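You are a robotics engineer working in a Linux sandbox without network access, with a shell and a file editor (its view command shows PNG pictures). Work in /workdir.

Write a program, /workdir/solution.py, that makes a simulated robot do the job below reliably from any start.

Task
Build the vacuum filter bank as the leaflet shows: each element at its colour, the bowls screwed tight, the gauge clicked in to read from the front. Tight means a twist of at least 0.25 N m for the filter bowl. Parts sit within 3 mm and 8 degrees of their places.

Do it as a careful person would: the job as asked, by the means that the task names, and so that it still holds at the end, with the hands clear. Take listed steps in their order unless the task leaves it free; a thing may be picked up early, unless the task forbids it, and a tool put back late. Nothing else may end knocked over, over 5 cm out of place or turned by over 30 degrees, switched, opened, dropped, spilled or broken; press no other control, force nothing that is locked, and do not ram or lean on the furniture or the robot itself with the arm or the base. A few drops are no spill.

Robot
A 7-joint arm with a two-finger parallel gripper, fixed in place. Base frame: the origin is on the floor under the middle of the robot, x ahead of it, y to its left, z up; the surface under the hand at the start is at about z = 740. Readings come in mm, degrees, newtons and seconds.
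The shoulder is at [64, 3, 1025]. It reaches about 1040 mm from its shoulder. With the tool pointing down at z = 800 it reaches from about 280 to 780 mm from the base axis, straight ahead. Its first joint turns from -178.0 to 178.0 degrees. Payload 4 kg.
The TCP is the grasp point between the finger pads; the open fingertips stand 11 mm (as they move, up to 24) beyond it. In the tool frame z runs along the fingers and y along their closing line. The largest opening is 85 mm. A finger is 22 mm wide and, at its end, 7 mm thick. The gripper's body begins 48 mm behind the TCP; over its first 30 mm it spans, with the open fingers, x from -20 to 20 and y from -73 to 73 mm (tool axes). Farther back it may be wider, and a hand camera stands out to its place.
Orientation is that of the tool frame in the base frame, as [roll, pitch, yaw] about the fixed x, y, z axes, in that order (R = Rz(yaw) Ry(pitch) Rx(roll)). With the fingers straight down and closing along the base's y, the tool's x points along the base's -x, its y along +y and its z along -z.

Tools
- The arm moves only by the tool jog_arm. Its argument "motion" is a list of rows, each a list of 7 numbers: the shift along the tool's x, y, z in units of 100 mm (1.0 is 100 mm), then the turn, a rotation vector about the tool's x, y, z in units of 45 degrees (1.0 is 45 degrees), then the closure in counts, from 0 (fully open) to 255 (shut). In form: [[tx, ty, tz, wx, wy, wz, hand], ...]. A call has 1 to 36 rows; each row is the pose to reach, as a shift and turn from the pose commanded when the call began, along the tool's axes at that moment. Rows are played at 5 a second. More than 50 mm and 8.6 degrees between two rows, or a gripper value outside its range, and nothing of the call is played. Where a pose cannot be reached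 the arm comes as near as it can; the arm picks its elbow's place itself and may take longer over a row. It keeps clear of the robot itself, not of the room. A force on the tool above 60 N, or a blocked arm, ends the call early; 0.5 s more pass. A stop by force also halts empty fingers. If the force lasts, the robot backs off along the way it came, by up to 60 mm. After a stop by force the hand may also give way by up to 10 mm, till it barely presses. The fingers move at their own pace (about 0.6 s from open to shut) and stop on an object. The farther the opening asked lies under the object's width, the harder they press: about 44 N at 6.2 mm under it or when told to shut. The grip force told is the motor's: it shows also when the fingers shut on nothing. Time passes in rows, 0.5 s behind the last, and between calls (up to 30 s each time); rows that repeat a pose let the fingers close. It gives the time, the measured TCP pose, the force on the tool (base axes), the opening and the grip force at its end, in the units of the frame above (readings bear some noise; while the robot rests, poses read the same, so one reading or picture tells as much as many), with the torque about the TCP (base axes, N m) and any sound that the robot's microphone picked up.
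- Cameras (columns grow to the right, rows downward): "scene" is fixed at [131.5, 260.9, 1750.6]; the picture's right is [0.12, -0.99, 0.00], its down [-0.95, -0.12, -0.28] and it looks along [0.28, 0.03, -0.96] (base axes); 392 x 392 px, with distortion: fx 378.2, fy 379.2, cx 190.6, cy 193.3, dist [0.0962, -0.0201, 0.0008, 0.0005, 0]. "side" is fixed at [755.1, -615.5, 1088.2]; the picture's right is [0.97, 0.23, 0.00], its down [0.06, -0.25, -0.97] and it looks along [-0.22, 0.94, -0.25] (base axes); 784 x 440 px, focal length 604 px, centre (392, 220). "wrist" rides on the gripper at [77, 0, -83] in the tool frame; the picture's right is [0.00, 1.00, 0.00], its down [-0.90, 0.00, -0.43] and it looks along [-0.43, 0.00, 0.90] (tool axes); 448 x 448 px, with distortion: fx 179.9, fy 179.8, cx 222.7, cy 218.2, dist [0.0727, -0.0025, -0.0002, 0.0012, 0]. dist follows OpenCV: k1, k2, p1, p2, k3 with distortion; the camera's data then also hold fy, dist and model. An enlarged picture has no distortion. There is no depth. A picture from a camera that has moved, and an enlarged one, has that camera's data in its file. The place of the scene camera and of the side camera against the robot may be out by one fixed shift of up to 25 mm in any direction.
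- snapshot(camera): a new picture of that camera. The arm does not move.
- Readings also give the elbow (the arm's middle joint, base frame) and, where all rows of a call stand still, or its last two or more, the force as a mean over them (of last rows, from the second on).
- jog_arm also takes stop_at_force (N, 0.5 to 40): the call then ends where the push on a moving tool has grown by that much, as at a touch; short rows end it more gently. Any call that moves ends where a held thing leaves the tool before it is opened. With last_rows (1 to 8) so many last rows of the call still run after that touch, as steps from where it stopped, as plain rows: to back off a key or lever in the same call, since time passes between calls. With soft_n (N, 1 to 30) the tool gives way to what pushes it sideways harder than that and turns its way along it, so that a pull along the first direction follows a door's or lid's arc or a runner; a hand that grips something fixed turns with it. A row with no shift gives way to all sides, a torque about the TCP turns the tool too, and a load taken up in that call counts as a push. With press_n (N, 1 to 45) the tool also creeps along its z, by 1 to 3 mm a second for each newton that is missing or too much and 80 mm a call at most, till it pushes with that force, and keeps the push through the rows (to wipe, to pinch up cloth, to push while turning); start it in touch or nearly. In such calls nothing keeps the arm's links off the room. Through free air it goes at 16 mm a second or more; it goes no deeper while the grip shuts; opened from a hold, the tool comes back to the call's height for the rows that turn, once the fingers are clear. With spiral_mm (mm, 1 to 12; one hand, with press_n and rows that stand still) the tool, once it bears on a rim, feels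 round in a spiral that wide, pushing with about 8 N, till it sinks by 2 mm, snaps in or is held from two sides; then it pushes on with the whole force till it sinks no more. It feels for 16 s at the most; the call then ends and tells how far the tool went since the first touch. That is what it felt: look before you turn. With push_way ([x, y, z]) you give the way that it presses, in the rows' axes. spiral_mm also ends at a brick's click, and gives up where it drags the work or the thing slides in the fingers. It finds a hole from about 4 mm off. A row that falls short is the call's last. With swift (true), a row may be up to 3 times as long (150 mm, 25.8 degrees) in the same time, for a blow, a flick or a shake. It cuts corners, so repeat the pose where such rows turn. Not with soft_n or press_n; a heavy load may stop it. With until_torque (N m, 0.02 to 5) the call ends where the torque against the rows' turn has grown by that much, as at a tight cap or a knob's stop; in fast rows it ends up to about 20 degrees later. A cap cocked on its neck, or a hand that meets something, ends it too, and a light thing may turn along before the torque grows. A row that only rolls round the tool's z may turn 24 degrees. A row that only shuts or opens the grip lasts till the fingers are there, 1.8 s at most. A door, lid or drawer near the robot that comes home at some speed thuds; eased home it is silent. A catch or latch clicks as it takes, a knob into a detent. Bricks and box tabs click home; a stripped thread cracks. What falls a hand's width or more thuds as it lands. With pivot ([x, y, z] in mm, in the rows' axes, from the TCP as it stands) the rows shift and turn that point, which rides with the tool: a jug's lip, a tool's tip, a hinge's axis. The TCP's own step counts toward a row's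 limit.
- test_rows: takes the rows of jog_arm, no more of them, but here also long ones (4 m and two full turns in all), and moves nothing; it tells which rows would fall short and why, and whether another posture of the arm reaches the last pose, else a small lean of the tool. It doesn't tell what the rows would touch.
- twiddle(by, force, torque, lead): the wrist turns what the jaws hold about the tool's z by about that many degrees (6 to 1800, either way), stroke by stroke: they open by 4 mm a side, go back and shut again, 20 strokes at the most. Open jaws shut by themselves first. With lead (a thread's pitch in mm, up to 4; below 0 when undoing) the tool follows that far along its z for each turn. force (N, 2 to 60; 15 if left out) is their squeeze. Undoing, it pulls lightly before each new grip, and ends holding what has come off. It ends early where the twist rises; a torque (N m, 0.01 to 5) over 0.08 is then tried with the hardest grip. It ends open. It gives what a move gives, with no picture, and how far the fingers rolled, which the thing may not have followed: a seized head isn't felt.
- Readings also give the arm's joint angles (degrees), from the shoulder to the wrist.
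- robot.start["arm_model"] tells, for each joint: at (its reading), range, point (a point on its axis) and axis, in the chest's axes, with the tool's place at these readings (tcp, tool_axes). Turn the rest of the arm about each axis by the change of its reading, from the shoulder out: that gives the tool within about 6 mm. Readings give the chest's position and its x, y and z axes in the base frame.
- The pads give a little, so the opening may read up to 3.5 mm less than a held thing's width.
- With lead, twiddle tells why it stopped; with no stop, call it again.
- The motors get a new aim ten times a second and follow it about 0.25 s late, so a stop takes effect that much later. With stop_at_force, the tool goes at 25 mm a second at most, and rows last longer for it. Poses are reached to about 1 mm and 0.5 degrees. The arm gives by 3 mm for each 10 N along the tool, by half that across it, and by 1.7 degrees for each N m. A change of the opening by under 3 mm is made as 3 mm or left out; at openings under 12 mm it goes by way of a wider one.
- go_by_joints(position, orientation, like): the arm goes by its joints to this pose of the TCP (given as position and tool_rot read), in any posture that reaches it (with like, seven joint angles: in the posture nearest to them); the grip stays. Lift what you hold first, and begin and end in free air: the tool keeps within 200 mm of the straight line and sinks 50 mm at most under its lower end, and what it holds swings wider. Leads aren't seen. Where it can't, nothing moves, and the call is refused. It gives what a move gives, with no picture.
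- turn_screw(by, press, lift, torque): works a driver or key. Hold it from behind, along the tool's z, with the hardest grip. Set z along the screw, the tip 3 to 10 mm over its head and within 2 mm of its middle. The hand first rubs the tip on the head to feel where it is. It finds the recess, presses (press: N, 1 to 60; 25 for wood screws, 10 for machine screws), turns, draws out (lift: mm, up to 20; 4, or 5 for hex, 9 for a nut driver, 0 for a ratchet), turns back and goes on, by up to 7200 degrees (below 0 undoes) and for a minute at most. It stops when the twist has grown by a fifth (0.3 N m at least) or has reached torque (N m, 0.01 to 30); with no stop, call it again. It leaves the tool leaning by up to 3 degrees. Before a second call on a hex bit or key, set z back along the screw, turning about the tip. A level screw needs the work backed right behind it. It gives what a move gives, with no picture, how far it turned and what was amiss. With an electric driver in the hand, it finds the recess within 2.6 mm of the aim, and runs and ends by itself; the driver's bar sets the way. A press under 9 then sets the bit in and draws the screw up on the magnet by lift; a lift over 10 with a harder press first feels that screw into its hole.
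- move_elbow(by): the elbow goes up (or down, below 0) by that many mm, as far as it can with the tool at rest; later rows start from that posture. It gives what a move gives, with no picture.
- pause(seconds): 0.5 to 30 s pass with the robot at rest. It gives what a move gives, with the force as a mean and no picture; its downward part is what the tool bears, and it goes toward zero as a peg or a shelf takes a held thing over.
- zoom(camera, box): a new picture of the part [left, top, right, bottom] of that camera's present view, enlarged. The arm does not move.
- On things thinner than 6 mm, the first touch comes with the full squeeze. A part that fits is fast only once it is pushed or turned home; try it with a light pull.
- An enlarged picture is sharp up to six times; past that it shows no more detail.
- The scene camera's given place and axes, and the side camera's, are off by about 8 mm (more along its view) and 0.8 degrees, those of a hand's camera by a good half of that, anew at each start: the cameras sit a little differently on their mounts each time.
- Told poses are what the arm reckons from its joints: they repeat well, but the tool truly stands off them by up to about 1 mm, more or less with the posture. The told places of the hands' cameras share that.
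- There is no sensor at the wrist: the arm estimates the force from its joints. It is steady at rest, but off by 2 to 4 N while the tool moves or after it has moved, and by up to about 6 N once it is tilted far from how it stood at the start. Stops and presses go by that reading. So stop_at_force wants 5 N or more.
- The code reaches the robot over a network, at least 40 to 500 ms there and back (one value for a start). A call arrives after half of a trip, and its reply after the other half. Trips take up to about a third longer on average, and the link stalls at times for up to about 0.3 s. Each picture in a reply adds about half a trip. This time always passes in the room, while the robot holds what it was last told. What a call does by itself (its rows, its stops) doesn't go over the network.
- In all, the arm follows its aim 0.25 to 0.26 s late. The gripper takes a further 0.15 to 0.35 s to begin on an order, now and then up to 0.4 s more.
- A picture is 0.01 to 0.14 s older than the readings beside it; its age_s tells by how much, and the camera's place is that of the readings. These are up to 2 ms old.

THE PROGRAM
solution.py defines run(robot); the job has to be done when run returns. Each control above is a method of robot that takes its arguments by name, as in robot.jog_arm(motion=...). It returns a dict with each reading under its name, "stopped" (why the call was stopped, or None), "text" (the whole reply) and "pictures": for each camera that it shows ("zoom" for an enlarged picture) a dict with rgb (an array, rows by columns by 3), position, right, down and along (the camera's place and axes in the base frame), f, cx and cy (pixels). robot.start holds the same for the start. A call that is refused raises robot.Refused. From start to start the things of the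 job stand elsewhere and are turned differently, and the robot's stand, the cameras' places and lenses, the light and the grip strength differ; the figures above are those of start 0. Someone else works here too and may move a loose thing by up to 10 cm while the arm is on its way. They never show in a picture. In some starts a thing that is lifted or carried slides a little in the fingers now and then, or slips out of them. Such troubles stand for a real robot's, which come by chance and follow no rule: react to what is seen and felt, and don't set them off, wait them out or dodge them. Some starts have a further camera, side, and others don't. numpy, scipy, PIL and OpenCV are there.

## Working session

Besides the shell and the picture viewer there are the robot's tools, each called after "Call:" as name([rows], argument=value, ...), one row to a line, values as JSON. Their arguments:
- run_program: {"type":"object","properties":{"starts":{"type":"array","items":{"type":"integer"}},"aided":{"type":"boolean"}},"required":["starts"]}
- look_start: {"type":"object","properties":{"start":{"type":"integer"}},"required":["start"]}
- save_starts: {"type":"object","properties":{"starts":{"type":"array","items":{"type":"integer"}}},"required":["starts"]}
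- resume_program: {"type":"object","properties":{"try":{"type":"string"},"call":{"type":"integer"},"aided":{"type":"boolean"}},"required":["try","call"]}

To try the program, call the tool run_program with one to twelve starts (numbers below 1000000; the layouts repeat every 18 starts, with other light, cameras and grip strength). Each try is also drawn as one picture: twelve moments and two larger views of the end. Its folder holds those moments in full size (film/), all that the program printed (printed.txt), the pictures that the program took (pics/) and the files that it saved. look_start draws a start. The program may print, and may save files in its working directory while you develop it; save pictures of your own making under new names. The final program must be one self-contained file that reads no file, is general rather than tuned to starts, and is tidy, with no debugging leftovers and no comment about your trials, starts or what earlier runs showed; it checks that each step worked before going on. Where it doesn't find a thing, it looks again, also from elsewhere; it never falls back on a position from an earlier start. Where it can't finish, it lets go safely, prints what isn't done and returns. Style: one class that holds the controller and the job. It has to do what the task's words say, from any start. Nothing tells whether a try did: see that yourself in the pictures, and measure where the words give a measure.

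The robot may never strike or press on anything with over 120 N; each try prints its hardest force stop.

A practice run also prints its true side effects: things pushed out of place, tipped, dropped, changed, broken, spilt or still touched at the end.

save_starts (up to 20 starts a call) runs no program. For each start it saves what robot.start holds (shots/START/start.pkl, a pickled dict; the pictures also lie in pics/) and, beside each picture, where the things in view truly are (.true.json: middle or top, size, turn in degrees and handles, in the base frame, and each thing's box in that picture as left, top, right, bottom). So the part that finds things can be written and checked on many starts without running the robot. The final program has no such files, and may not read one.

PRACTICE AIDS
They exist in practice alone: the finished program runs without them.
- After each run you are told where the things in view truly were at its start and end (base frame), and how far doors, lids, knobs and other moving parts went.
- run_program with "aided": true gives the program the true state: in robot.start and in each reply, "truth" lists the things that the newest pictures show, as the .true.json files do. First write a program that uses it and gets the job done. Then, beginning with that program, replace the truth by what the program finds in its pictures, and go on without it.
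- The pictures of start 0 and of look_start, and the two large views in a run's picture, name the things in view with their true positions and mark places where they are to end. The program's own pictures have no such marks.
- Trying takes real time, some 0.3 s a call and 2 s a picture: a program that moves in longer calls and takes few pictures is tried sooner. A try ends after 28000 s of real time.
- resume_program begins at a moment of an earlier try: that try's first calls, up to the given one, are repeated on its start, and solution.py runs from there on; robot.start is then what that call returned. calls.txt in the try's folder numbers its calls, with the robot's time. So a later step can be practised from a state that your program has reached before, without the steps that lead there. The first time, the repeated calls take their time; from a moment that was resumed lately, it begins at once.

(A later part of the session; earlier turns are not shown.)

```bash
cd /workdir && cat src/85_fit.py src/90_run.py
```

```text
    # ------------------------------------------------------------ fitting parts

    def move_manifold(self, T):
        """Take a new pose for the manifold; the parts on it go along."""
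        for part in self.parts:
            if part.placed:
                part.pose = T @ inverse(self.manifold) @ part.pose
        self.manifold = T

    def in_view(self, view, but=None):
        """The hand, what it holds and the parts, as they may hide things in a view."""
        held = [(self.held.kind.shape, view.tool @ self.held.in_hand)] if self.held else []
        return [view.hand] + held + self.standing(but)

    def track_manifold(self, view):
        """Refine the manifold's pose by a close view."""
        blockers = self.in_view(view)
        T = fit(MANIFOLD, self.manifold, [view], (2, 2, 1.5, 0.01, 0.01, 0.5), (4, 3, 2, 1.5, 1, 0.7, 0.6), lambda _: blockers)
        match = match_edges(MANIFOLD, T, view, blockers, 0.6)
        support = 0.0 if match is None else float(np.mean(match.weights))
        self.manifold_lost = support < 0.55
        if self.manifold_lost:
            raise RuntimeError("the manifold is not where it was")
        self.move_manifold(T)
        return support

    def regain_manifold(self):
        """Find the manifold anew, near where it stood."""
        for lean, spin in (((0, 0), 0), ((0, -20), 60), ((0, -20), -60)):
            view = self.look(apply(self.manifold, (0, 0, BAR_TOP)), 480.0, 330.0, lean, spin)
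            T = find_manifold(view, 0.4)
            if T is not None:
                self.move_manifold(T)
                self.track_manifold(self.look(apply(T, (0, 0, BAR_TOP)), 290.0, 240.0))
                return
        raise RuntimeError("the manifold is not to be seen")

    def measure(self, part, view):
        """The pose of a part on the manifold, as a view shows it; None if it is not at its seat."""
        kind, blockers = part.kind, self.in_view(view, but=part) + [(MANIFOLD, self.manifold)] * (part.kind is RING)
        home = self.manifold @ seat_of(kind, part.station)
        poses = [fit(kind.shape, shift(z=rise) @ home, [view], (0.3, 0.3, 3, 2, 2, 0.01), (1.5, 1, 0.7, 0.5), lambda _: blockers)
                 for rise in (0, 2.5, 5)]
        supports = [part_support(kind, T, view, blockers) for T in poses]
        T = poses[int(np.argmax(supports - np.array([0, 0.04, 0.04])))]
        return T if max(supports) > 0.38 and at_home(kind, home, T) else None

    def inspect(self, part):
        """Look at a part that the hand has just let go of; tells whether it is at its seat."""
        view = self.zoom(middle_of(part.kind, part.pose), HOLD_VIEW)
        self.track_manifold(view)
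        return self.measure(part, view) is not None

    def verify(self, part):
        """Whether a placed part is at its seat, and the gauge reads from the front, seen from up to three sides."""
        for lean in ((0, -20), (25, -10), (-25, -10)):
            view = self.look(middle_of(part.kind, part.pose), HOLD_VIEW, 220.0, lean)
            self.track_manifold(view)
            T = self.measure(part, view)
            if T is not None and part.kind is GAUGE:
                T = read_dial(T, view)
            if T is not None and abs(heading((inverse(self.manifold) @ T)[:3, 0])) < 8.0:
                return True
        return False

    def line_up(self, station):
        """Bring the held part over its seat, by sight; gives the tool pose that has it home."""
        part, kind = self.held, self.held.kind
        seat, lift = seat_of(kind, station), shift(z=kind.hover - kind.seat)
        tool = self.seating(part, part.grip, part.in_hand, station)
        if tool is None:
            raise RuntimeError(f"no room to put the {kind.name} in")
        self.travel(shift(z=max(kind.hover, CARRY_Z - TABLE_Z) - kind.seat) @ tool)
        for _ in range(4):
            view = self.zoom(apply(self.tool, middle_of(kind, part.in_hand)), HOLD_VIEW)
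            self.check_hold(view)
            self.track_manifold(view)
            home, held = self.manifold @ seat, view.tool @ part.in_hand
            if kind is ELEMENT:
                home = shift(*self.tube_offset(station, view)) @ home
            if kind is not GAUGE:
                home = home @ turn(z=heading((inverse(home) @ held)[:3, 0]))
            off, swing = twist_of(inverse(lift @ home) @ held)
            if np.hypot(*off[:2]) < 3.0 and np.linalg.norm(swing) < 1.5 and abs(off[2]) < 5.0:
                return shift(*(home[:3, 3] - held[:3, 3])) @ self.tool
            self.move(lift @ home @ inverse(part.in_hand))
        raise RuntimeError(f"the {kind.name} does not keep its place in the hand")

    def tube_offset(self, station, view):
        """How far the top of a station's core tube, which has some play, stands off the spigot's axis."""
        tube = self.fitted(TUBE, station)
        T = self.measure(tube, view)
        if T is None and self.held.mishaps < 2:
            tube.done = False
            raise RuntimeError("the core tube is not seen on its spigot")
        return np.zeros(2) if T is None else (apply(T, TUBE.height * UP) - tube.pose[:3, 3])[:2]

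    def lower(self, tool):
        """Lower the held part over or into its mate, searching for the hole where it lands on the rim."""
        kind = self.held.kind
        rim = kind.entry - kind.seat

        def height():
            return self.tool[2, 3] - tool[2, 3]

        def sink(force):
            return self.feel(shift(z=-2.5 - height()) @ self.tool, force, 2.0)

        self.move(shift(z=kind.hover - kind.seat - 5.0) @ tool)
        if self.feel(shift(z=rim + 5.0) @ tool, step=5.0):
            raise RuntimeError(f"the {kind.name} met something over its seat")
        for count, offset in enumerate(PECKS if kind is ELEMENT else PECKS[:2]):
            if count:
                self.move(shift(*offset, rim + 3.5) @ tool)
            sink(6.0)
            if kind.lands < height() < rim - 5.0:
                sink(12.0)
            elif height() > kind.lands and kind is not ELEMENT:
                self.play([self.tool] * 2, press_n=5.0, spiral_mm=4.0)
                if kind.lands < height() < rim - 2.0:
                    sink(8.0)
            if height() <= kind.lands:
                return
            if height() < rim - 1.0:
                self.move(shift(z=rim + 3.5 - height()) @ self.tool, step=10.0)
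        raise RuntimeError(f"the {kind.name} does not go in")

    def ease_off(self):
        """Stop leaning on what the tool has pushed."""
        if self.reply["force"][2] > 5.0:
            self.play([shift(z=GIVE * self.reply["force"][2]) @ self.tool] * 2)

    def insert(self, station):
        """Put the held part onto its seat and let go of it; the hand stays round a bowl."""
        part, kind = self.held, self.held.kind
        tool, self.heard = self.line_up(station), ""
        if kind is RING:
            self.move(shift(z=RING.hover - RING.seat - 5.0) @ tool)
            self.feel(shift(z=part.grip.short) @ tool, step=3.5)
        else:
            self.lower(tool)
            if kind is GAUGE:
                self.feel(shift(z=-2.5 - GIVE * CLICK_FORCE) @ self.tool, CLICK_FORCE, 1.0)
            self.ease_off()
        if kind is BOWL:
            self.leave(station)
            self.around, part.turned = BOWL.width + JAW_PLAY, 0.0
        else:
            self.let_go(station)

    def hover_over(self, part):
        """Bring the hand back over a placed part, as it stood when it had let go of it."""
        tool = self.seating(part, part.grip, part.in_hand, part.station)
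        if tool is None:
            raise RuntimeError(f"no room over the {part.kind.name}")
        self.travel(shift(z=part.grip.short + 55.0) @ tool)
        self.track_manifold(self.zoom(middle_of(part.kind, part.pose), HOLD_VIEW))

    def press(self, part, opening, force, roll=0.0):
        """Push a part home with the tips of the fingers on two sides of its top, the hand rolled by that much."""
        top = apply(part.pose, part.kind.height * UP)
        tool = shift(*top) @ shift(z=tip_reach(opening)) @ turn(z=heading(self.tool[:3, 0]) + roll) @ POINT_DOWN
        self.opening = opening
        self.move(shift(z=45.0) @ tool)
        self.move(shift(z=24.0) @ tool)
        self.feel(shift(z=-2.0 - GIVE * force) @ tool, force, 2.5)
        self.ease_off()
        self.move(shift(z=50.0) @ tool)

    def secure_ring(self, ring):
        """Press a ring down onto the shoulder of its boss, if need be crosswise too."""
        for roll in (0.0, -90.0):
            self.press(ring, RING_PRESS_OPENING, 10.0, roll * np.sign(self.reply["joint angles"][6]))
            if self.inspect(ring):
                return True
        return self.verify(ring)

    def secure_gauge(self, gauge):
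        """Push the gauge on till it has clicked."""
        for force in (34.0, 40.0):
            if "snap" not in self.heard:
                self.press(gauge, GAUGE_PRESS_OPENING, force)
        return "snap" in self.heard and (self.inspect(gauge) or self.verify(gauge))

    def regrip(self, bowl, spin):
        """Open, roll the hand back to a spin and take the bowl anew."""
        height = bowl_grip_height(bowl.turned)
        bearing, wrist = stance(self.arm, bowl.pose)[0], self.reply["joint angles"][6]
        now = wrist + wrap(stance(self.arm, self.tool)[5] - wrist)
        way = [shift(*apply(bowl.pose, height * UP)) @ turn(z=bearing + angle) @ POINT_DOWN
               for angle in np.linspace(now, spin, 2 + int(abs(spin - now) / 22.0))]
        self.set_jaws(BOWL.width + JAW_PLAY)
        if self.play(way + way[-1:], swift=True):
            raise RuntimeError("the hand cannot roll back round the bowl")
        self.set_jaws(BOWL.width - SQUEEZE)

    def twist(self, bowl, by, step):
        """Turn the gripped bowl clockwise, pressing it down so that the manifold stays put.

        Well past the end of the thread a lower twist counts, as a weak grip slips early.
        Gives how far it turned and whether the twist stopped it.
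        """
        start = self.tool
        way = [start @ turn(z=angle) for angle in np.linspace(0, by, 1 + math.ceil(by / step))[1:]]
        torque = BOWL_TORQUE if bowl.turned < THREAD_TURN + STROKE else LEAST_BOWL_TORQUE
        stop = self.play(way, press_n=BOWL_PRESS, until_torque=torque)
        if stop and "torque" not in stop:
            raise RuntimeError(f"the hand cannot turn the bowl ({stop})")
        return (heading(start[:3, 0]) - heading(self.tool[:3, 0]) + 30.0) % 360.0 - 30.0, bool(stop)

    def screw_down(self, bowl):
        """Screw a bowl on, slowly toward the end; tells whether it has come to withstand the twist twice."""
        left, held_firm = 0.0, False
        while bowl.turned < THREAD_TURN + 3 * STROKE:
            if left < 30.0:
                self.regrip(bowl, STROKE / 2)
                left = STROKE
            elif held_firm:
                self.set_jaws(BOWL.width + 4.0)
                self.set_jaws(BOWL.width - SQUEEZE)
            easy = THREAD_TURN - 100.0 - bowl.turned
            by, step = (min(left, easy), 8.0) if easy > 20.0 and not held_firm else (min(left, 100.0), 3.0)
            angle, stopped = self.twist(bowl, by, step)
            if stopped and held_firm and angle < 12.0:
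                return True
            bowl.turned, left, held_firm = bowl.turned + angle, left - angle, stopped
        return False

    def secure_bowl(self, bowl):
        """Screw a bowl tight; one that jams early is taken off again."""
        if self.around is None:
            self.around = BOWL.width + JAW_PLAY
            self.set_jaws(self.around)
            if self.feel(shift(*apply(bowl.pose, bowl_grip_height(bowl.turned) * UP) - self.tool[:3, 3]) @ self.tool):
                raise RuntimeError("the hand does not go round the filter bowl")
        tight = self.screw_down(bowl)
        if tight and bowl.turned < THREAD_TURN - 360.0:
            self.note(self.robot.twiddle(by=-(bowl.turned + 360.0), force=40.0, lead=-THREAD_PITCH))
            if self.width < BOWL.width + 2.0:
                bowl.placed, bowl.station, self.held, self.around = False, None, bowl, None
                raise RuntimeError("the filter bowl has jammed on its thread")
            tight = False
        self.set_jaws(BOWL.width + JAW_PLAY)
        self.move(shift(z=55.0) @ self.tool, step=12.0)
        self.around = None
        return tight

    def secure(self, part):
        """With the hand at a placed part: make it fast, if it needs that; tells whether it is home."""
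        if part.kind in (TUBE, ELEMENT):
            return self.inspect(part) or self.verify(part)
        return (self.secure_ring if part.kind is RING else self.secure_bowl if part.kind is BOWL else self.secure_gauge)(part)

    # ------------------------------------------------------------ the whole job

    def fitted(self, kind, station):
        return next((part for part in self.parts if part.placed and part.kind is kind and part.station == station), None)

    def open_seats(self):
        """The seats still to fill, as (kind, station), in the leaflet's order."""
        return [(kind, station) for kind in KINDS for station in ([SOCKET] if kind is GAUGE else range(len(STATIONS)))
                if not (self.fitted(kind, station) and self.fitted(kind, station).done)]

    def candidates(self, kind, station):
        """The loose parts that suit a seat, the handiest first."""
        return sorted((part for part in self.parts if not part.placed and part.kind is kind and part.station in (None, station)),
                      key=lambda part: (part.mishaps, part.pose[2, 2] < 0.99))

    def seek(self, kind, station):
        """A loose part for a seat, or None if it turns out to be filled.

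        What has gone astray is looked for first; if that does not help, all loose things are looked for anew.
        """
        if self.astray is not None or not self.candidates(kind, station):
            self.survey()
        if not self.candidates(kind, station) and not self.fitted(kind, station):
            self.parts, self.boards, self.fittings = [part for part in self.parts if part.placed], [], []
            self.survey(thorough=True)
        if self.fitted(kind, station):
            return None
        if not self.candidates(kind, station):
            raise RuntimeError(f"no {kind.name} is to be seen")
        return self.candidates(kind, station)[0]

    def fetch(self, kind, station):
        """Get a part for a seat into the hand, along its axis; one that lies or is far off is set up first."""
        part = self.held
        if part and (part.mishaps > 1 or not part.grip.direct or not any(part is p for p in self.candidates(kind, station))):
            self.set_down()
        part = self.held
        for _ in range(6):
            part = part or self.seek(kind, station)
            if self.held or not part:
                return
            part.mishaps += 1
            grip = self.plan_grip(part)
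            if grip is None:
                self.make_way(part)
                continue
            self.pick(part, grip)
            part.mishaps = 0
            if not grip.direct:
                part = self.set_down()
        if not self.held:
            raise RuntimeError(f"the {kind.name} does not come to stand within reach")

    def install(self, kind, station):
        """Fill a seat, or go on with the part that is on it."""
        if self.manifold_lost:
            self.regain_manifold()
        part = self.fitted(kind, station)
        if part and kind in (TUBE, ELEMENT):
            part.done = self.verify(part)
        elif part:
            self.hover_over(part)
            part.done = self.secure(part)
        else:
            self.fetch(kind, station)
            part = self.held
            if not part:
                return
            part.mishaps += 1
            self.insert(station)
            part.done = self.secure(part)
        if not part.done:
            self.forget(part)
            raise RuntimeError(f"the {kind.name} is not home")

    def recover(self):
        """After a step has failed: draw the hand back, and straighten the arm where it could not reach."""
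        cramped = "out of reach" in self.reply["text"]
        if self.around is not None:
            opening, self.around = self.around, None
            self.set_jaws(opening)
            self.play(pace([self.tool, self.tool @ shift(z=-60.0)], 12.0))
        rise = CARRY_Z - apply(self.tool, self.bulk()[:, :3])[:, 2].min()
        if rise > 1.0:
            self.play(pace([self.tool, within_reach(self.arm, shift(z=rise) @ self.tool)], 12.0))
        if cramped:
            self.unfold()

    def persist(self, step, *arguments, tries=1):
        """Try a step; each time it fails, say why and get ready to try again.  Tells whether it worked."""
        for _ in range(tries):
            try:
                step(*arguments)
                return True
            except (RuntimeError, ValueError, self.robot.Refused) as trouble:
                print(f"trouble: {trouble}")
            try:
                self.recover()
            except (RuntimeError, ValueError, self.robot.Refused) as trouble:
                print(f"trouble in backing off: {trouble}")
        return False

    def review(self):
        """Look over the finished bank; what is not at its seat counts as not done."""
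        for part in self.parts:
            if part.kind in (BOWL, GAUGE) and part.done:
                part.done = self.verify(part)

    def build(self):
        """Do the job; gives the seats that are left open."""
        for step in (self.unfold, self.locate_manifold, self.calibrate_camera, self.calibrate_jaws, self.locate_leaflet):
            if not self.persist(step, tries=3):
                return self.open_seats()
        self.persist(self.survey)
        failures = collections.Counter()
        while self.open_seats():
            kind = self.open_seats()[0][0]
            station = min((station for other, station in self.open_seats() if other is kind),
                          key=lambda station: failures[kind.name, station] // 3)
            if failures[kind.name, station] >= PATIENCE:
                return self.open_seats()
            self.persist(self.install, kind, station)
            failures[kind.name, station] += 1
        self.persist(self.review)
        return self.open_seats()

    def finish(self):
        """Put down what the hand still holds, and take it clear of the work."""
        if self.held and not self.persist(self.set_down) and self.held:
            self.persist(self.drop_off)
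        self.persist(lambda: self.move(within_reach(self.arm, shift(z=max(SAFE_Z - 100.0 - self.tool[2, 3], 1.0)) @ self.tool)))


def run(robot):
    builder = FilterBankBuilder(robot)
    undone = builder.build()
    builder.finish()
    for kind, station in undone:
        print(f"not done: the {kind.name}" + ("" if kind is GAUGE else f" of station {station + 1}"))
    if not undone:
        print("the filter bank is built")
```

```bash
cd /workdir && cat src/70_job.py src/40_models.py src/10_geom.py
```

```text
# ---------------------------------------------------------------- the job

TABLE = make_shape(boxes=[((-1500, -1500, -60), (1500, 1500, 0))])
COLUMN_AND_MAST = make_shape(cylinders=[(0, 0, 150, -1100, -200), (0, 0, 80, -200, 150), (-110, 170, 90, -300, 900)])
# The bench stands in a corner; in the frame of the board with the ring stands: its top, and the walls with a margin.
BENCH = np.array([(-385.0, -215.0), (1000.0, 600.0)])
WALLS = make_shape(boxes=[((-900, -1200, -700), (-325, 1200, 1200)), ((-900, -1200, -700), (-270, -250, 1200)),
                          ((-900, 560, -700), (1500, 900, 1200))])
CARRY_Z = TABLE_Z + 125.0
SAFE_Z = TABLE_Z + 380.0
SQUINT = -6.0
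GIVE = 0.3
PATIENCE = 8
RING_PRESS_OPENING, GAUGE_PRESS_OPENING = 43.5, 30.0
CLICK_FORCE = 28.0
BOWL_TORQUE, LEAST_BOWL_TORQUE, BOWL_PRESS, STROKE = 0.42, 0.32, 9.0, 280.0
PECKS = [(0.0, 0.0)] + [point[:2] for radius, count in ((0.9, 6), (1.8, 10), (0.4, 3), (2.7, 14))
                        for point in circle_points(0, 0, radius, 0, count)]
NEARBY = [(0.0, 0.0)] + [point[:2] for point in circle_points(0, 0, 3.0, 0, 8)]
VANTAGES = (((22, -12), (-22, -12)), ((-12, -32), (14, 6)), ((28, -25), (-14, 6)))
SURVEY_SPOTS = ([(-330, 10), (330, 10), (0, -10)], [(-480, -40), (-380, 240), (-60, 130)],
                [(380, 240), (560, 0)], [(-280, -170), (280, -170)], [(-540, 90), (-500, 400), (640, 300)])


class FilterBankBuilder:
    """Drives the arm and builds the filter bank.  A step that fails raises RuntimeError and is tried anew."""

    def __init__(self, robot):
        self.robot = robot
        self.arm = arm_measures(robot.start)
        self.jaws = self.camera_seat = np.eye(4)
        self.heard = ""
        self.note(robot.start)
        self.opening = FULL_OPENING
        self.lens = robot.start["pictures"]["wrist"]
        self.mount = inverse(self.tool) @ told_camera(self.lens)
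        self.manifold = self.labels = None
        self.boards, self.fittings, self.leaflet = [], [], []
        self.parts, self.shunned, self.crowded = [], [], []
        self.held = self.around = self.astray = None
        self.manifold_lost, self.vain_searches = False, 0

    # ------------------------------------------------------------ moving

    def note(self, reply):
        """Take in the readings of a reply; gives why its call was stopped, or None."""
        self.reply = reply
        told = pose(Rotation.from_euler("xyz", reply["tool_rot"], degrees=True).as_matrix(), reply["position"])
        self.tool = told @ self.jaws
        self.width = reply["gripper_width"]
        self.heard += str(reply.get("heard") or "")
        return reply["stopped"]

    def play(self, poses, **options):
        """Take the tool through poses, a row for each; gives why it stopped short, or None."""
        origin = self.tool
        while poses:
            twists = [twist_of(self.jaws @ inverse(origin) @ T @ inverse(self.jaws)) for T in poses[:36]]
            rows = [[*(move / 100), *(rotation / 45), counts_for(self.opening)] for move, rotation
                    in itertools.takewhile(lambda twist: np.linalg.norm(twist[1]) < 165, twists)]
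            stop = self.note(self.robot.jog_arm(motion=np.array(rows).tolist(), **options))
            if self.held:
                self.check_jaws()
            if "out of reach" in self.reply["text"]:
                self.shunned.append(poses[-1])
                return "out of reach"
            if stop:
                return stop
            origin, poses = poses[len(rows) - 1], poses[len(rows):]
        return None

    def check_jaws(self):
        """The opening tells when the held part has gone, and when a ring has swung round to hang by its flat faces."""
        part = self.held
        if self.width < part.grip.width - 5.0:
            self.leave()
            self.forget(part)
            raise RuntimeError(f"the {part.kind.name} has left the hand")
        if part.kind is RING and self.width < RING_FACES and part.in_hand is not HANGING_RING:
            part.grip.direct, part.in_hand = False, HANGING_RING
            raise RuntimeError("the seal ring has swung round in the hand")

    def move(self, *way, step=30.0):
        """A free move along a way that ends at rest.  Fingers that come off a thing they have pressed on are no mishap."""
        stop = self.play(pace([self.tool, *way], step) + [way[-1]] * 2)
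        if stop and "left the tool" in stop and not self.held:
            stop = self.play(pace([self.tool, *way], step) + [way[-1]] * 2)
        if stop:
            raise RuntimeError(f"a move ended early ({stop})")

    def feel(self, target, force=8.0, step=4.0):
        """Move slowly toward a pose; tells whether something was touched on the way."""
        return bool(self.play(pace([self.tool, target], step) + [target], stop_at_force=force))

    def set_jaws(self, opening):
        self.opening = float(np.clip(opening, 0.0, FULL_OPENING))
        return self.play([self.tool] * 2)

    def things(self, but=None):
        """All that the hand has to keep off, as shapes and poses."""
        return self.surroundings() + self.leaflet + self.fixtures() + self.standing(but)

    def surroundings(self):
        walls = [] if self.manifold is None else [(WALLS, self.bench())]
        return [(TABLE, shift(z=TABLE_Z)), (COLUMN_AND_MAST, shift(*self.arm.shoulder))] + walls

    def standing(self, but=None):
        return [(part.kind.shape, part.pose) for part in self.parts if part is not but and part is not self.held]

    def fixtures(self):
        return self.boards + self.fittings + ([] if self.manifold is None else [(MANIFOLD, self.manifold)])

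    def site(self):
        """The manifold's pose, turned so that y points away from the robot whichever way round it stands."""
        return max((self.manifold @ turn(z=yaw) for yaw in range(0, 360, 90)),
                   key=lambda T: T[:3, 1] @ (T[:3, 3] - self.arm.shoulder))

    def bench(self):
        """The pose of the board with the ring stands; till that is found, a guess from the manifold beside it."""
        return next((T for shape, T in self.fittings if shape is RING_STANDS), self.site() @ shift(x=-320.0))

    def bulk(self):
        """The hand and what it holds, as balls in the tool frame."""
        balls = hand_balls(round(self.width))
        if self.held:
            points = apply(self.held.in_hand, self.held.kind.skin)
            balls = np.concatenate([balls, np.column_stack([points, np.zeros(len(points))])])
        return balls

    def easiest(self, poses, costs, room):
        """The number of the best pose, by its cost, the arm's strain and room(number) in mm; None if none will do.

        Poses like one that has failed before come last.
        """
        poses = np.asarray(poses).reshape(-1, 4, 4)
        costs = np.asarray(costs) + postures(self.arm, poses)[1]
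        for T in self.shunned:
            alike = np.einsum("nij,ij->n", poses[:, :3, :3], T[:3, :3]) > 1 + 2 * math.cos(math.radians(28))
            costs += 8.0 * (alike & (np.linalg.norm(poses[:, :3, 3] - T[:3, 3], axis=1) < 100.0))
        best, least = None, np.inf
        for k in np.argsort(costs):
            if costs[k] >= least:
                break
            gap = room(k)
            total = costs[k] + 4.0 * max(0.0, 1.0 - gap / 8.0) ** 2
            if gap > 0 and total < least:
                best, least = k, total
        return best

    def route(self, target):
        """A clear way to a pose: up to the carrying height, round the robot's axis and down."""
        balls, start, end = self.bulk(), stance(self.arm, self.tool), stance(self.arm, target)
        for at, wrist in ((start, self.reply["joint angles"][6]), (end, postures(self.arm, target)[0][0, 6])):
            at[5] = wrist + wrap(at[5] - wrist)
        count = 2 + int(np.abs((end - start) / (3, 30, 30, 8, 8, 8)).max())

        def raised(T, floor):
            return shift(z=max(0.0, floor - lowest_point(balls, T))) @ T

        for floor, inward in ((CARRY_Z, 0), (CARRY_Z, 80), (CARRY_Z, 160), (CARRY_Z + 70, 80), (CARRY_Z + 160, 0)):
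            way = []
            for f in np.linspace(0, 1, count + inward // 20):
                at = start + f * (end - start)
                at[1] = max(at[1] - inward * math.sin(math.pi * f) ** 0.5, min(at[1], 380.0))
                way.append(within_reach(self.arm, raised(stance_pose(self.arm, *at), floor)))
            things = [thing for thing in self.things() if clearance(balls, way[:1], [thing], 3.0) > 2.0]
            if clearance(balls, way, things) >= np.clip(clearance(balls, [way[0], way[-1]], things) - 1.0, 2.0, 15.0):
                return way + [target]
        raise RuntimeError("no clear way")

    def travel(self, target):
        """Go to a pose by a clear way; an empty arm whose shoulder has wound itself round is straightened first."""
        if not self.held and abs(wrap(self.reply["joint angles"][0] - stance(self.arm, self.tool)[0])) > 60.0:
            self.unfold()
        self.move(*self.route(target), step=30.0 if self.held else 42.0)

    def unfold(self):
        """Rise, and bring the arm into its easiest posture with the hand camera on the far side."""
        self.play(pace([self.tool, within_reach(self.arm, shift(z=max(SAFE_Z - self.tool[2, 3], 1.0)) @ self.tool)], 35.0))
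        for bearing in np.clip(stance(self.arm, self.tool)[0], -55.0, 55.0) * np.array([1.0, 0.5, 0.0]):
            target = stance_pose(self.arm, bearing, 420.0, SAFE_Z)
            with contextlib.suppress(self.robot.Refused):
                self.note(self.robot.go_by_joints(position=target[:3, 3].tolist(), orientation=[180.0, 0.0, float(bearing)],
                                                  like=postures(self.arm, target)[0][0].tolist()))
                return

    # ------------------------------------------------------------ looking

    def view_of(self, picture):
        view = make_view(picture, told_camera(picture) @ self.camera_seat)
        view.told = told_camera(picture)
        view.tool = view.camera @ inverse(self.mount)
        view.hand = (hand_shape(self.width), view.tool)
        return view

    def snapshot(self):
        return self.view_of(self.robot.snapshot(camera="wrist")["pictures"]["wrist"])

    def zoom(self, point, size):
        """An enlarged view of the hand camera, size mm wide at the point."""
        x, y, depth = apply(inverse(self.tool @ self.mount), point)
        flat, limit = np.array([x, y]) / depth, min(np.shape(self.lens["rgb"])[:2])
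        middle = (self.lens["cx"], self.lens["cy"]) + self.lens["f"] * flat * (1 + self.lens["dist"][0] * flat @ flat)
        side = int(np.clip(self.lens["f"] * size / depth, limit / 6, limit))
        left, top = (int(v) for v in np.clip(middle - side / 2, 0, limit - side))
        return self.view_of(self.robot.zoom(camera="wrist", box=[left, top, left + side, top + side])["pictures"]["zoom"])

    def look(self, point, size, distance, lean=(0.0, 0.0), spin=0.0):
        """Bring the camera over a point, as near to the given lean and spin as is easy, and take a view."""
        camera = turn(y=SQUINT) @ shift(0, 0, -distance) @ turn(y=-SQUINT) @ shift(*-self.mount[:3, 3])
        frame = shift(*point) @ turn(z=heading(point - self.arm.shoulder))
        changes = np.array(list(itertools.product((0, -15, 15), (0, -12, -24, -36, 12), (0, -30, 30, -60, 60, -90, 90))))
        options = [frame @ turn(*(lean + change[:2])) @ turn(z=spin + change[2]) @ POINT_DOWN @ camera
                   for change in changes]
        around = point + np.array(list(itertools.product((-15, 15), (-15, 15), (0, 15))))
        hidden = [np.any([hidden_by(shape, apply(inverse(T), around), apply(inverse(T) @ option, self.mount[:3, 3]))
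                          for shape, T in self.leaflet] or [[False]], axis=0).mean() for option in options]
        k = self.easiest(options, np.abs(changes) @ (1 / 8, 1 / 8, 1 / 25) + 10.0 * np.array(hidden),
                         lambda k: clearance(self.bulk(), [options[k]], self.things(), 30.0) - 18.0)
        if k is None:
            raise RuntimeError("no place to look from")
        self.travel(options[k])
        return self.zoom(point, size)


# ---------------------------------------------------------------- the things of the job
# Manifold, boards and leaflet: x to the right and y to the back as seen from the front, z up from the table.
# Parts: z along the axis, from the end that goes down.

TABLE_Z = 740.0
BOARD_TOP, STAND_TOP = 8.0, 18.0
STATIONS = (-102.0, -25.0, 52.0)
SOCKET_X = 114.9
SEATS, SOCKET = (*STATIONS, SOCKET_X), len(STATIONS)
BAR_TOP, BOSS_TOP, SPIGOT_TOP, SOCKET_TOP = 30.8, 45.0, 61.0, 43.6


def label_points(x):
    """Points of a station's label that its writing leaves free."""
    return np.array([(x + dx, y, 8.2) for dx in np.linspace(-25, 25, 7) for y in (-50.8, -37.4)])


MANIFOLD = make_shape(
    cylinders=[c for x in STATIONS for c in ((x, 0, 20.4, BAR_TOP, 42.6), (x, 0, 18.55, 42.6, BOSS_TOP),
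                                             (x, 0, 4.76, BOSS_TOP, 59.7))] + [(SOCKET_X, 0, 9.6, BAR_TOP, SOCKET_TOP)],
    circles=[c for x in STATIONS for c in ((x, 0, 20.4, 42.6), (x, 0, 18.55, BOSS_TOP), (x, 0, 4.76, 59.7))]
    + [(SOCKET_X, 0, 9.6, SOCKET_TOP), (SOCKET_X, 0, 5.37, SOCKET_TOP)],
    boxes=[((-134.3, -31.2, 8), (132.5, 31.2, BAR_TOP)), ((-141.5, -56, 0), (137.5, 55.5, 7.5))],
    lines=[line for x in STATIONS for line in rectangle(x - 28, x + 28, -52.5, -35.7, 8.2)]
    + rectangle(-141.5, 137.5, -56, 55.5, 7.5))

BOARD = make_shape(boxes=[((-130, -120, 0), (130, 120, BOARD_TOP))],
                   lines=rectangle(-129.8, 129.8, -119.8, 119.8, 7.75) + rectangle(-55.1, 55.1, -117.3, -105, 8.1))
BOARD_RIM = make_shape(boxes=[((x0, y0, 0), (x1, y1, BOARD_TOP)) for (x0, y0, _), (x1, y1, _) in rectangle(-130, 130, -120, 120, 0)])
BOARD_LABEL = ((-55, -117, 0), (55, -105, BOARD_TOP))
RING_STANDS = make_shape(
    cylinders=[c for x in (-85, 0, 85) for c in ((x, -66, 23, 8, 15), (x, -66, 18, 15, 21), (x, 8, 4.5, 8, 17.5))],
    circles=[(x, -66, 18.1, 21) for x in (-85, 0, 85)], boxes=[BOARD_LABEL])
GAUGE_BLOCK = make_shape(cylinders=[(0, -50, 17.5, 8, 22)], boxes=[BOARD_LABEL])

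LEAFLET_LEAN = turn(x=62.0)
LEAFLET = make_shape(
    boxes=[((-210, 0, -6), (210, 300, -0.5)), ((-150, 40, -120), (150, 240, -6))],
    lines=rectangle(-210, 210, 0, 300, 0) + [((-202, y, 0), (202, y, 0)) for y in (136, 264)]
    + [((x, 8, 0), (x, 264, 0)) for x in (-101, 0, 101)])
import collections
import contextlib
import functools
import itertools
import math
from types import SimpleNamespace as Record

import cv2
import numpy as np
from scipy.spatial.transform import Rotation

UP = np.array([0.0, 0.0, 1.0])


# ---------------------------------------------------------------- poses (4 x 4, mm)

def unit(v):
    return v / np.maximum(np.linalg.norm(v, axis=-1, keepdims=True), 1e-12)


def pose(rotation=np.eye(3), position=(0.0, 0.0, 0.0)):
    T = np.eye(4)
    T[:3, :3], T[:3, 3] = rotation, position
    return T


def inverse(T):
    return pose(T[:3, :3].T, -T[:3, :3].T @ T[:3, 3])


def apply(T, points):
    return np.asarray(points, float) @ T[:3, :3].T + T[:3, 3]


def shift(x=0.0, y=0.0, z=0.0):
    return pose(position=(x, y, z))


def turn(x=0.0, y=0.0, z=0.0):
    """Rotation by a rotation vector in degrees."""
    return pose(cv2.Rodrigues(np.radians([x, y, z]).astype(float))[0])


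def twist_of(T):
    """Shift (mm) and rotation vector (degrees) of a pose."""
    return T[:3, 3].copy(), Rotation.from_matrix(T[:3, :3]).as_rotvec(degrees=True)


def angle_between(a, b):
    return math.degrees(math.acos(np.clip(unit(a) @ unit(b), -1.0, 1.0)))


def heading(v):
    return math.degrees(math.atan2(v[1], v[0]))


def wrap(degrees):
    return (degrees + 180.0) % 360.0 - 180.0
```

```bash
cd /workdir && cat devlog.py devrun.py rep.py t2.py ed.py lg; cat src/20_cam.py
```

```text
import pickle, time, traceback
def P(T): return '%s %s'%(np.round(T[:3,3],1).tolist(), np.round(twist_of(T)[1],1).tolist())
class Budget(BaseException): pass
LOG=None
BUDGET=2300
F=FilterBankBuilder
class Dev(F):
    troubles=0; qlimit=55
    def __init__(self,robot):
        self.shots=[]; self.tag="start"; self.cks=[]; super().__init__(Counting(robot))
    def say(self,*a):
        global LOG
        LOG=LOG or open('log.txt','w'); print('[%4.0f c%d #%d]'%(self.reply['time'],self.robot.n,len(self.shots)-1),*a,file=LOG,flush=True)
    def view_of(self,pic):
        v=self.last=super().view_of(pic); v.n=len(self.shots); q=dict(pic); q['rgb']=cv2.imencode('.png',np.asarray(pic['rgb'],np.uint8))[1]
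        self.shots.append(dict(pic=q,told=self.tool@inverse(self.jaws),mount=self.mount,seat=self.camera_seat,width=self.width,tag=self.tag,manifold=self.manifold,boards=list(self.boards),parts=[(p.kind.name,p.pose,p.placed) for p in self.parts],held=self.held and (self.held.kind.name,self.held.in_hand))); return v
    def note(self,reply):
        r=super().note(reply)
        if 'out of reach' in reply['text']: self.say('   q',np.round(reply['joint angles']).astype(int).tolist())
        extra=[l for l in reply['text'].split('\n') if l.split(':')[0] not in ('hardest press of base, trunk or arm so far','stops so far','time','position','tool_rot','force','ft_torque','gripper_width','gripper_force','joint angles','elbow','chest position','chest axes','mean force',"joints allow a turn about the tool's z of",'truth')]
        if (r or extra) and reply['time']>0: self.say('   !',reply['position'],'F',reply['force'],'w',reply['gripper_width'],(' | '.join(extra) or r).replace('the force on the tool changed by as much as was asked','TOUCH').replace("; the commanded pose now lies on the row's line, as far along as the tool got",'')[:260])
        if reply['time']>BUDGET: raise Budget()
        return r
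    def move(self,*way,**k):
        try: super().move(*way,**k)
        finally:
            q=np.array(self.reply['joint angles']); s=stance(self.arm,self.tool)
            if abs(wrap(q[0]-s[0]))>self.qlimit: self.say('   q',q.round().astype(int).tolist(),s.round().astype(int).tolist())
    def unfold(self):
        self.say('unfold'); super().unfold()
    def calibrate_camera(self):
        self.tag='cal'; super().calibrate_camera(); self.say('seat',P(self.camera_seat),'manifold',P(self.manifold))
    def locate_leaflet(self):
        self.tag='leaf'; s=super().locate_leaflet(); self.say('leaflet',s,[(T[:2,3].round(),round(heading(T[:3,0]))) for _,T in self.leaflet])
    def survey(self,**k):
        self.tag='survey'; self.say('survey begins',k,self.astray); super().survey(**k); self.say('survey: boards',[(s is RING_STANDS,T[:2,3].round()) for s,T in self.fittings],'lacking',[self.lacking(k) for k in KINDS])
    def examine(self,kind,middle):
        self.tag='examine'; p=super().examine(kind,middle); self.tag='survey'
        self.say('examine',kind.name,middle.round(),'->',p and (middle_of(kind,p.pose).round(1).tolist(),'tilt',round(angle_between(p.pose[:3,2],UP),1),round(float(p.support),2),p.station,p.placed,p.dial_read and round(heading(p.pose[:3,0]),1)))
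        return p
    def dump(self):
        pickle.dump(dict(shots=self.shots,seat=self.camera_seat,manifold=self.manifold,told_mount=self.mount@inverse(self.camera_seat),labels=self.labels,boards=self.boards,leaflet=self.leaflet,fittings=self.fittings),open('shots.pkl','wb'))
    def make_way(self,part):
        self.say('make_way',part.kind.name); super().make_way(part)
    def forget(self,part):
        self.say('forget',part.kind.name); super().forget(part)
    def verify(self,part):
        r=super().verify(part); self.say('verify',part.kind.name,r); return r
    def plan_grip(self,part):
        t=time.process_time(); g=super().plan_grip(part)
        if g is None: self.say('NO GRIP',part.kind.name,'%.1fs'%(time.process_time()-t)); return
        self.say('grip',part.kind.name,'at',part.pose[:3,3].round(),'stance',stance(self.arm,part.pose@g.pose).round().astype(int).tolist(),'lean',g.lean,'w',g.width,g.direct,'%.1fs'%(time.process_time()-t)); return g
    def confirm(self,part,view):
        self.shots[-1]['tag']='confirm'; T=part.pose
        try: super().confirm(part,view)
        finally: self.say('confirm',round(part_support(part.kind,part.pose,view,self.blockers(part)(view),.5),2),(middle_of(part.kind,part.pose)-middle_of(part.kind,T)).round(1).tolist())
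    def check_hold(self,view):
        self.shots[-1]['tag']='hold'; T=self.held.in_hand; s=super().check_hold(view); N=self.held.in_hand; self.shots[-1]['hold']=(self.held.kind.name,N)
        self.say('hold',round(s,2),'foot moved',(N[:3,3]-T[:3,3]).round(2).tolist(),'y',middle_of(self.held.kind,N)[1].round(2),'swing',twist_of(N@inverse(T))[1].round(1).tolist(),'w',self.width,self.reply['gripper_force']); return s
    def note_hold(self,part,grip):
        T=inverse(self.tool)@part.pose; super().note_hold(part,grip); self.shots[-1]['tag']='ref'; self.shots[-1]['hold']=(part.kind.name,part.in_hand); self.say('ref moved',round(edge_support(part.kind.shape,self.last.tool@part.in_hand,self.last,self.blockers(part)(self.last),.5),2),(middle_of(part.kind,part.in_hand)-middle_of(part.kind,T)).round(2).tolist(),'w',self.width,self.reply['gripper_force'])
    def track_manifold(self,view):
        T=self.manifold; s=super().track_manifold(view); self.say('track',round(s,2),P(inverse(T)@self.manifold)); return s
    def calibrate_jaws(self):
        self.tag='jaws'; super().calibrate_jaws(); self.say('jaws',self.jaws[1,3].round(2))
    def state(self,tag):
        r=self.reply; self.say(tag,'p',r['position'],'rot',r['tool_rot'],'F',r['force'],'T',r['ft_torque'],'w',r['gripper_width'],r['gripper_force'],'q',np.round(r['joint angles']).astype(int).tolist())
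    def measure(self,part,view):
        kind, blockers = part.kind, self.in_view(view, but=part) + [(MANIFOLD, self.manifold)] * (part.kind is RING)
        home=self.manifold@seat_of(kind,part.station); T=super().measure(part,view)
        if self.shots[-1]['tag']!='hold': self.shots[-1]['tag']='measure'
        Q=T if T is not None else fit(kind.shape, home, [view], (0.3, 0.3, 3, 2, 2, 0.01), (1.5, 1, 0.7, 0.5), lambda _: blockers)
        self.say('measure',kind.name,part.station,T is not None,round(part_support(kind,Q,view,blockers,.5),2),P(inverse(home)@Q)); return T
    def lower(self,tool):
        n=self.robot.n
        try: super().lower(tool)
        finally: self.say('lower',self.held and self.held.kind.name,'calls',self.robot.n-n,'at',(inverse(tool)@self.tool)[:3,3].round(1).tolist())
    def twist(self,bowl,by,step):
        t0=self.reply['ft_torque'][2]; r=super().twist(bowl,by,step); self.state('twist by %.0f step %.0f -> %.1f %s T0 %.2f'%(by,step,r[0],r[1],t0)); return r
    def screw_down(self,bowl):
        r=super().screw_down(bowl); self.say('screwed',r,round(bowl.turned)); return r
    def set_down(self):
        self.say('set_down',self.held.kind.name); return super().set_down()
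    def install(self,kind,station):
        self.say('== install',kind.name,station); super().install(kind,station)
    def persist(self,step,*a,**k):
        name=getattr(step,'__name__','')
        if name=='install' and a[0].name not in self.cks: self.cks.append(a[0].name); checkpoint(self,a[0].name)
        def logged(*a):
            try: step(*a)
            except (RuntimeError,ValueError,self.robot.Refused) as e: self.say('!! TROUBLE in',name,':',str(e)[:200],traceback.format_exc()[-900:] if isinstance(e,ValueError) else ''); self.troubles+=1; raise
        return super().persist(logged,*a,**k)
CONST={id(v):k for k,v in dict(RING=RING,TUBE=TUBE,ELEMENT=ELEMENT,BOWL=BOWL,GAUGE=GAUGE,MANIFOLD=MANIFOLD,BOARD=BOARD,RING_STANDS=RING_STANDS,GAUGE_BLOCK=GAUGE_BLOCK,LEAFLET=LEAFLET,TABLE=TABLE,COLUMN_AND_MAST=COLUMN_AND_MAST).items()}
class Pk(pickle.Pickler):
    def persistent_id(self,o): return CONST.get(id(o))
class Upk(pickle.Unpickler):
    def persistent_load(self,k): return globals()[k]
class Counting:
    def __init__(self,robot,n=0): self.r=robot; self.n=n; self.start=robot.start; self.Refused=robot.Refused
    def __getattr__(self,k):
        def f(**a):
            self.n+=1; return getattr(self.r,k)(**a)
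        return f
def checkpoint(d,tag=''):
    Pk(open('ck_%d.pkl'%d.robot.n,'wb')).dump({k:v for k,v in vars(d).items() if k not in ('robot','shots','last')}); d.say('checkpoint',d.robot.n,tag)
def restore(robot,run,n):
    d=Dev.__new__(Dev); vars(d).update(Upk(open('/workdir/runs/%s/ck_%d.pkl'%(run,n),'rb')).load()); d.robot=Counting(robot,n); d.shots=[]
    return d
def run(robot):
    import builtins
    cv2.setNumThreads(1)
    t=time.process_time(); real=builtins.print
    d=restore(robot,*RESUME) if RESUME else Dev(robot)
    globals()['print']=lambda *a,**k: real(*a,**k) if k else d.say('print:',*a)
    undone='cut'
    try:
        if RESUME:
            keep=Dev.persist; skip=[6]
            def persist(self,step,*a,**k):
                if skip[0]: skip[0]-=1; return True
                return keep(self,step,*a,**k)
            Dev.persist=persist
        undone=[(k.name,s) for k,s in d.build()]; d.finish()
    except Budget: pass
    except Exception: real(traceback.format_exc()[-700:])
    import resource
    real('UNDONE',undone,len(d.open_seats()),'troubles',d.troubles,'cpu %.0f'%(time.process_time()-t),'MB',resource.getrusage(resource.RUSAGE_SELF).ru_maxrss//1024)
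    d.dump()
RESUME=None
exec(open('/workdir/t2.py').read())
exec(open('/workdir/truth.py').read())
import time
def fake(D,V,n,s=10):
    b=FilterBankBuilder(Record(start=start(s),Refused=Exception)); sh=V[n].shot
    b.manifold=sh['manifold']; b.labels=D['labels']; b.boards=[(BOARD,T) for _,T in sh['boards']]; b.fittings=D['fittings'][:len(b.boards)]; b.leaflet=[(LEAFLET,T) for _,T in D['leaflet']]
    b.parts=[Record(kind=KN[k],pose=T,placed=p,done=p,station=None,support=.7,dial_read=False,mishaps=0) for k,T,p in sh['parts']]
    b.mount=sh['mount']; b.n=n
    def look(*a,**k): b.n+=1; return V[b.n-1]
    b.look=look
    return b
exec(open('/workdir/dev.py').read())
KN={k.name:k for k in (RING,TUBE,ELEMENT,BOWL,GAUGE)}
class Lazy:
    def __init__(s,D): s.D=D; s.c={}; s.tags=[x['tag'] for x in D['shots']]
    def __len__(s): return len(s.tags)
    def __getitem__(s,n):
        if isinstance(n,slice): return [s[k] for k in range(*n.indices(len(s)))]
        if n not in s.c:
            if len(s.c)>25: s.c.pop(next(iter(s.c)))
            D=s.D; x=D['shots'][n]; pic=dict(x['pic'])
            if np.ndim(pic['rgb'])<3: pic['rgb']=cv2.imdecode(pic['rgb'],1)
            v=make_view(pic,told_camera(pic)@D['seat']); v.told=told_camera(pic); v.tag=x['tag']; v.tool=v.camera@inverse(x['mount']) if n>8 else v.told@inverse(D['told_mount']); v.hand=(hand_shape(x['width']),v.tool); v.shot=x; v.n=n; s.c[n]=v
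        return s.c[n]
def load(R):
    if not R.startswith('runs'): R=glob.glob('/workdir/runs/'+R)[-1]
    D=pickle.load(open(R+'/shots.pkl','rb'))
    D['fittings']=[(RING_STANDS if len(s.cylinders)>2 else GAUGE_BLOCK,T) for s,T in D.get('fittings',[])]
    return D,Lazy(D)
def sub(f,a,b):
    f='/workdir/'+(f if '/' in f or f.endswith('.py') else __import__('glob').glob('/workdir/src/%s_*.py'%f)[0][9:])
    s=open(f).read(); assert s.count(a)==1,(f,s.count(a),a); open(f,'w').write(s.replace(a,b))
def method(f,name,new):
    import re,glob
    f=glob.glob('/workdir/src/%s_*.py'%f)[0]; s=open(f).read()
    m=re.search(r'^( *)def %s\(.*?\n(?=\n*\1(?:def |# -----|@)|\n*[^ \n]|\n*\Z)'%name,s,re.S|re.M); assert m,name
    open(f,'w').write(s[:m.start()]+new.lstrip('\n')+s[m.end():])
#!/bin/bash
# lg RUN from to
awk -v a=$2 -v b=$3 '{t=substr($0,2,4)+0; if (t>=a && t<=b) print}' /workdir/runs/$1/log.txt | grep -v "print:\|twist by" | cut -c1-${4:-210}


# ---------------------------------------------------------------- cameras

def told_camera(picture):
    """Pose of a picture's camera as told: x right, y down, z along the view."""
    u, _, vt = np.linalg.svd(np.array([picture["right"], picture["down"], picture["along"]], float).T)
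    return pose(u @ vt, picture["position"])


def make_view(picture, camera):
    """A picture, freed of distortion, with its lens data, its camera's pose and its colour gradients."""
    rgb = np.asarray(picture["rgb"], np.float32)
    focal = np.array([picture["f"], picture.get("fy", picture["f"])], float)
    centre = np.array([picture["cx"], picture["cy"]], float) - 0.5
    shown = np.ones(rgb.shape[:2], np.float32)
    if "dist" in picture:
        lens = np.array([[focal[0], 0, centre[0]], [0, focal[1], centre[1]], [0, 0, 1]])
        maps = cv2.initUndistortRectifyMap(lens, np.array(picture["dist"], float), None, lens,
                                           rgb.shape[1::-1], cv2.CV_32FC1)
        rgb = cv2.remap(rgb, *maps, cv2.INTER_LINEAR, borderMode=cv2.BORDER_REPLICATE)
        shown = cv2.remap(shown, *maps, cv2.INTER_NEAREST)
    tone = cv2.GaussianBlur(np.sqrt(rgb + 4.0), (0, 0), 0.8)
    gx, gy = (cv2.Scharr(tone, cv2.CV_32F, dx, 1 - dx, scale=1 / 32) for dx in (1, 0))
    grain = float(np.percentile(np.sqrt((gx ** 2 + gy ** 2).sum(2)), 35))
    return Record(rgb=rgb, open=shown, gx=gx, gy=gy, faint=max(0.06, 2.2 * grain), camera=camera,
                  size=np.array(rgb.shape[1::-1]), focal=focal, centre=centre)


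def project(view, points, camera=None):
    """Pixels of base-frame points; points behind the camera land far outside."""
    camera = view.camera if camera is None else camera
    v = (np.asarray(points, float) - camera[:3, 3]) @ camera[:3, :3]
    return view.centre + view.focal * v[..., :2] / np.maximum(v[..., 2:], 1e-3)


def on_level(view, pixels, z):
    """Where the rays of pixels meet the level plane at height z."""
    flat = (np.asarray(pixels, float) - view.centre) / view.focal
    rays = np.concatenate([flat, np.ones_like(flat[..., :1])], -1) @ view.camera[:3, :3].T
    return view.camera[:3, 3] + rays * (z - view.camera[2, 3]) / np.minimum(rays[..., 2:], -0.02)


def inside(view, pixels, margin=2.0):
    return np.all((pixels >= margin) & (pixels <= view.size - 1 - margin), axis=-1)


def sample(image, pixels):
    """Bilinear samples of an image at an array of pixels."""
    flat = np.clip(pixels, -1e4, 1e4).reshape(1, -1, 2).astype(np.float32)
    parts = [cv2.remap(image, flat[:, k:k + 30000], None, cv2.INTER_LINEAR, borderMode=cv2.BORDER_REPLICATE)[0]
             for k in range(0, flat.shape[1], 30000)]
    values = np.concatenate(parts) if parts else np.zeros((0,) + image.shape[2:], image.dtype)
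    return values.reshape(pixels.shape[:-1] + image.shape[2:])
```

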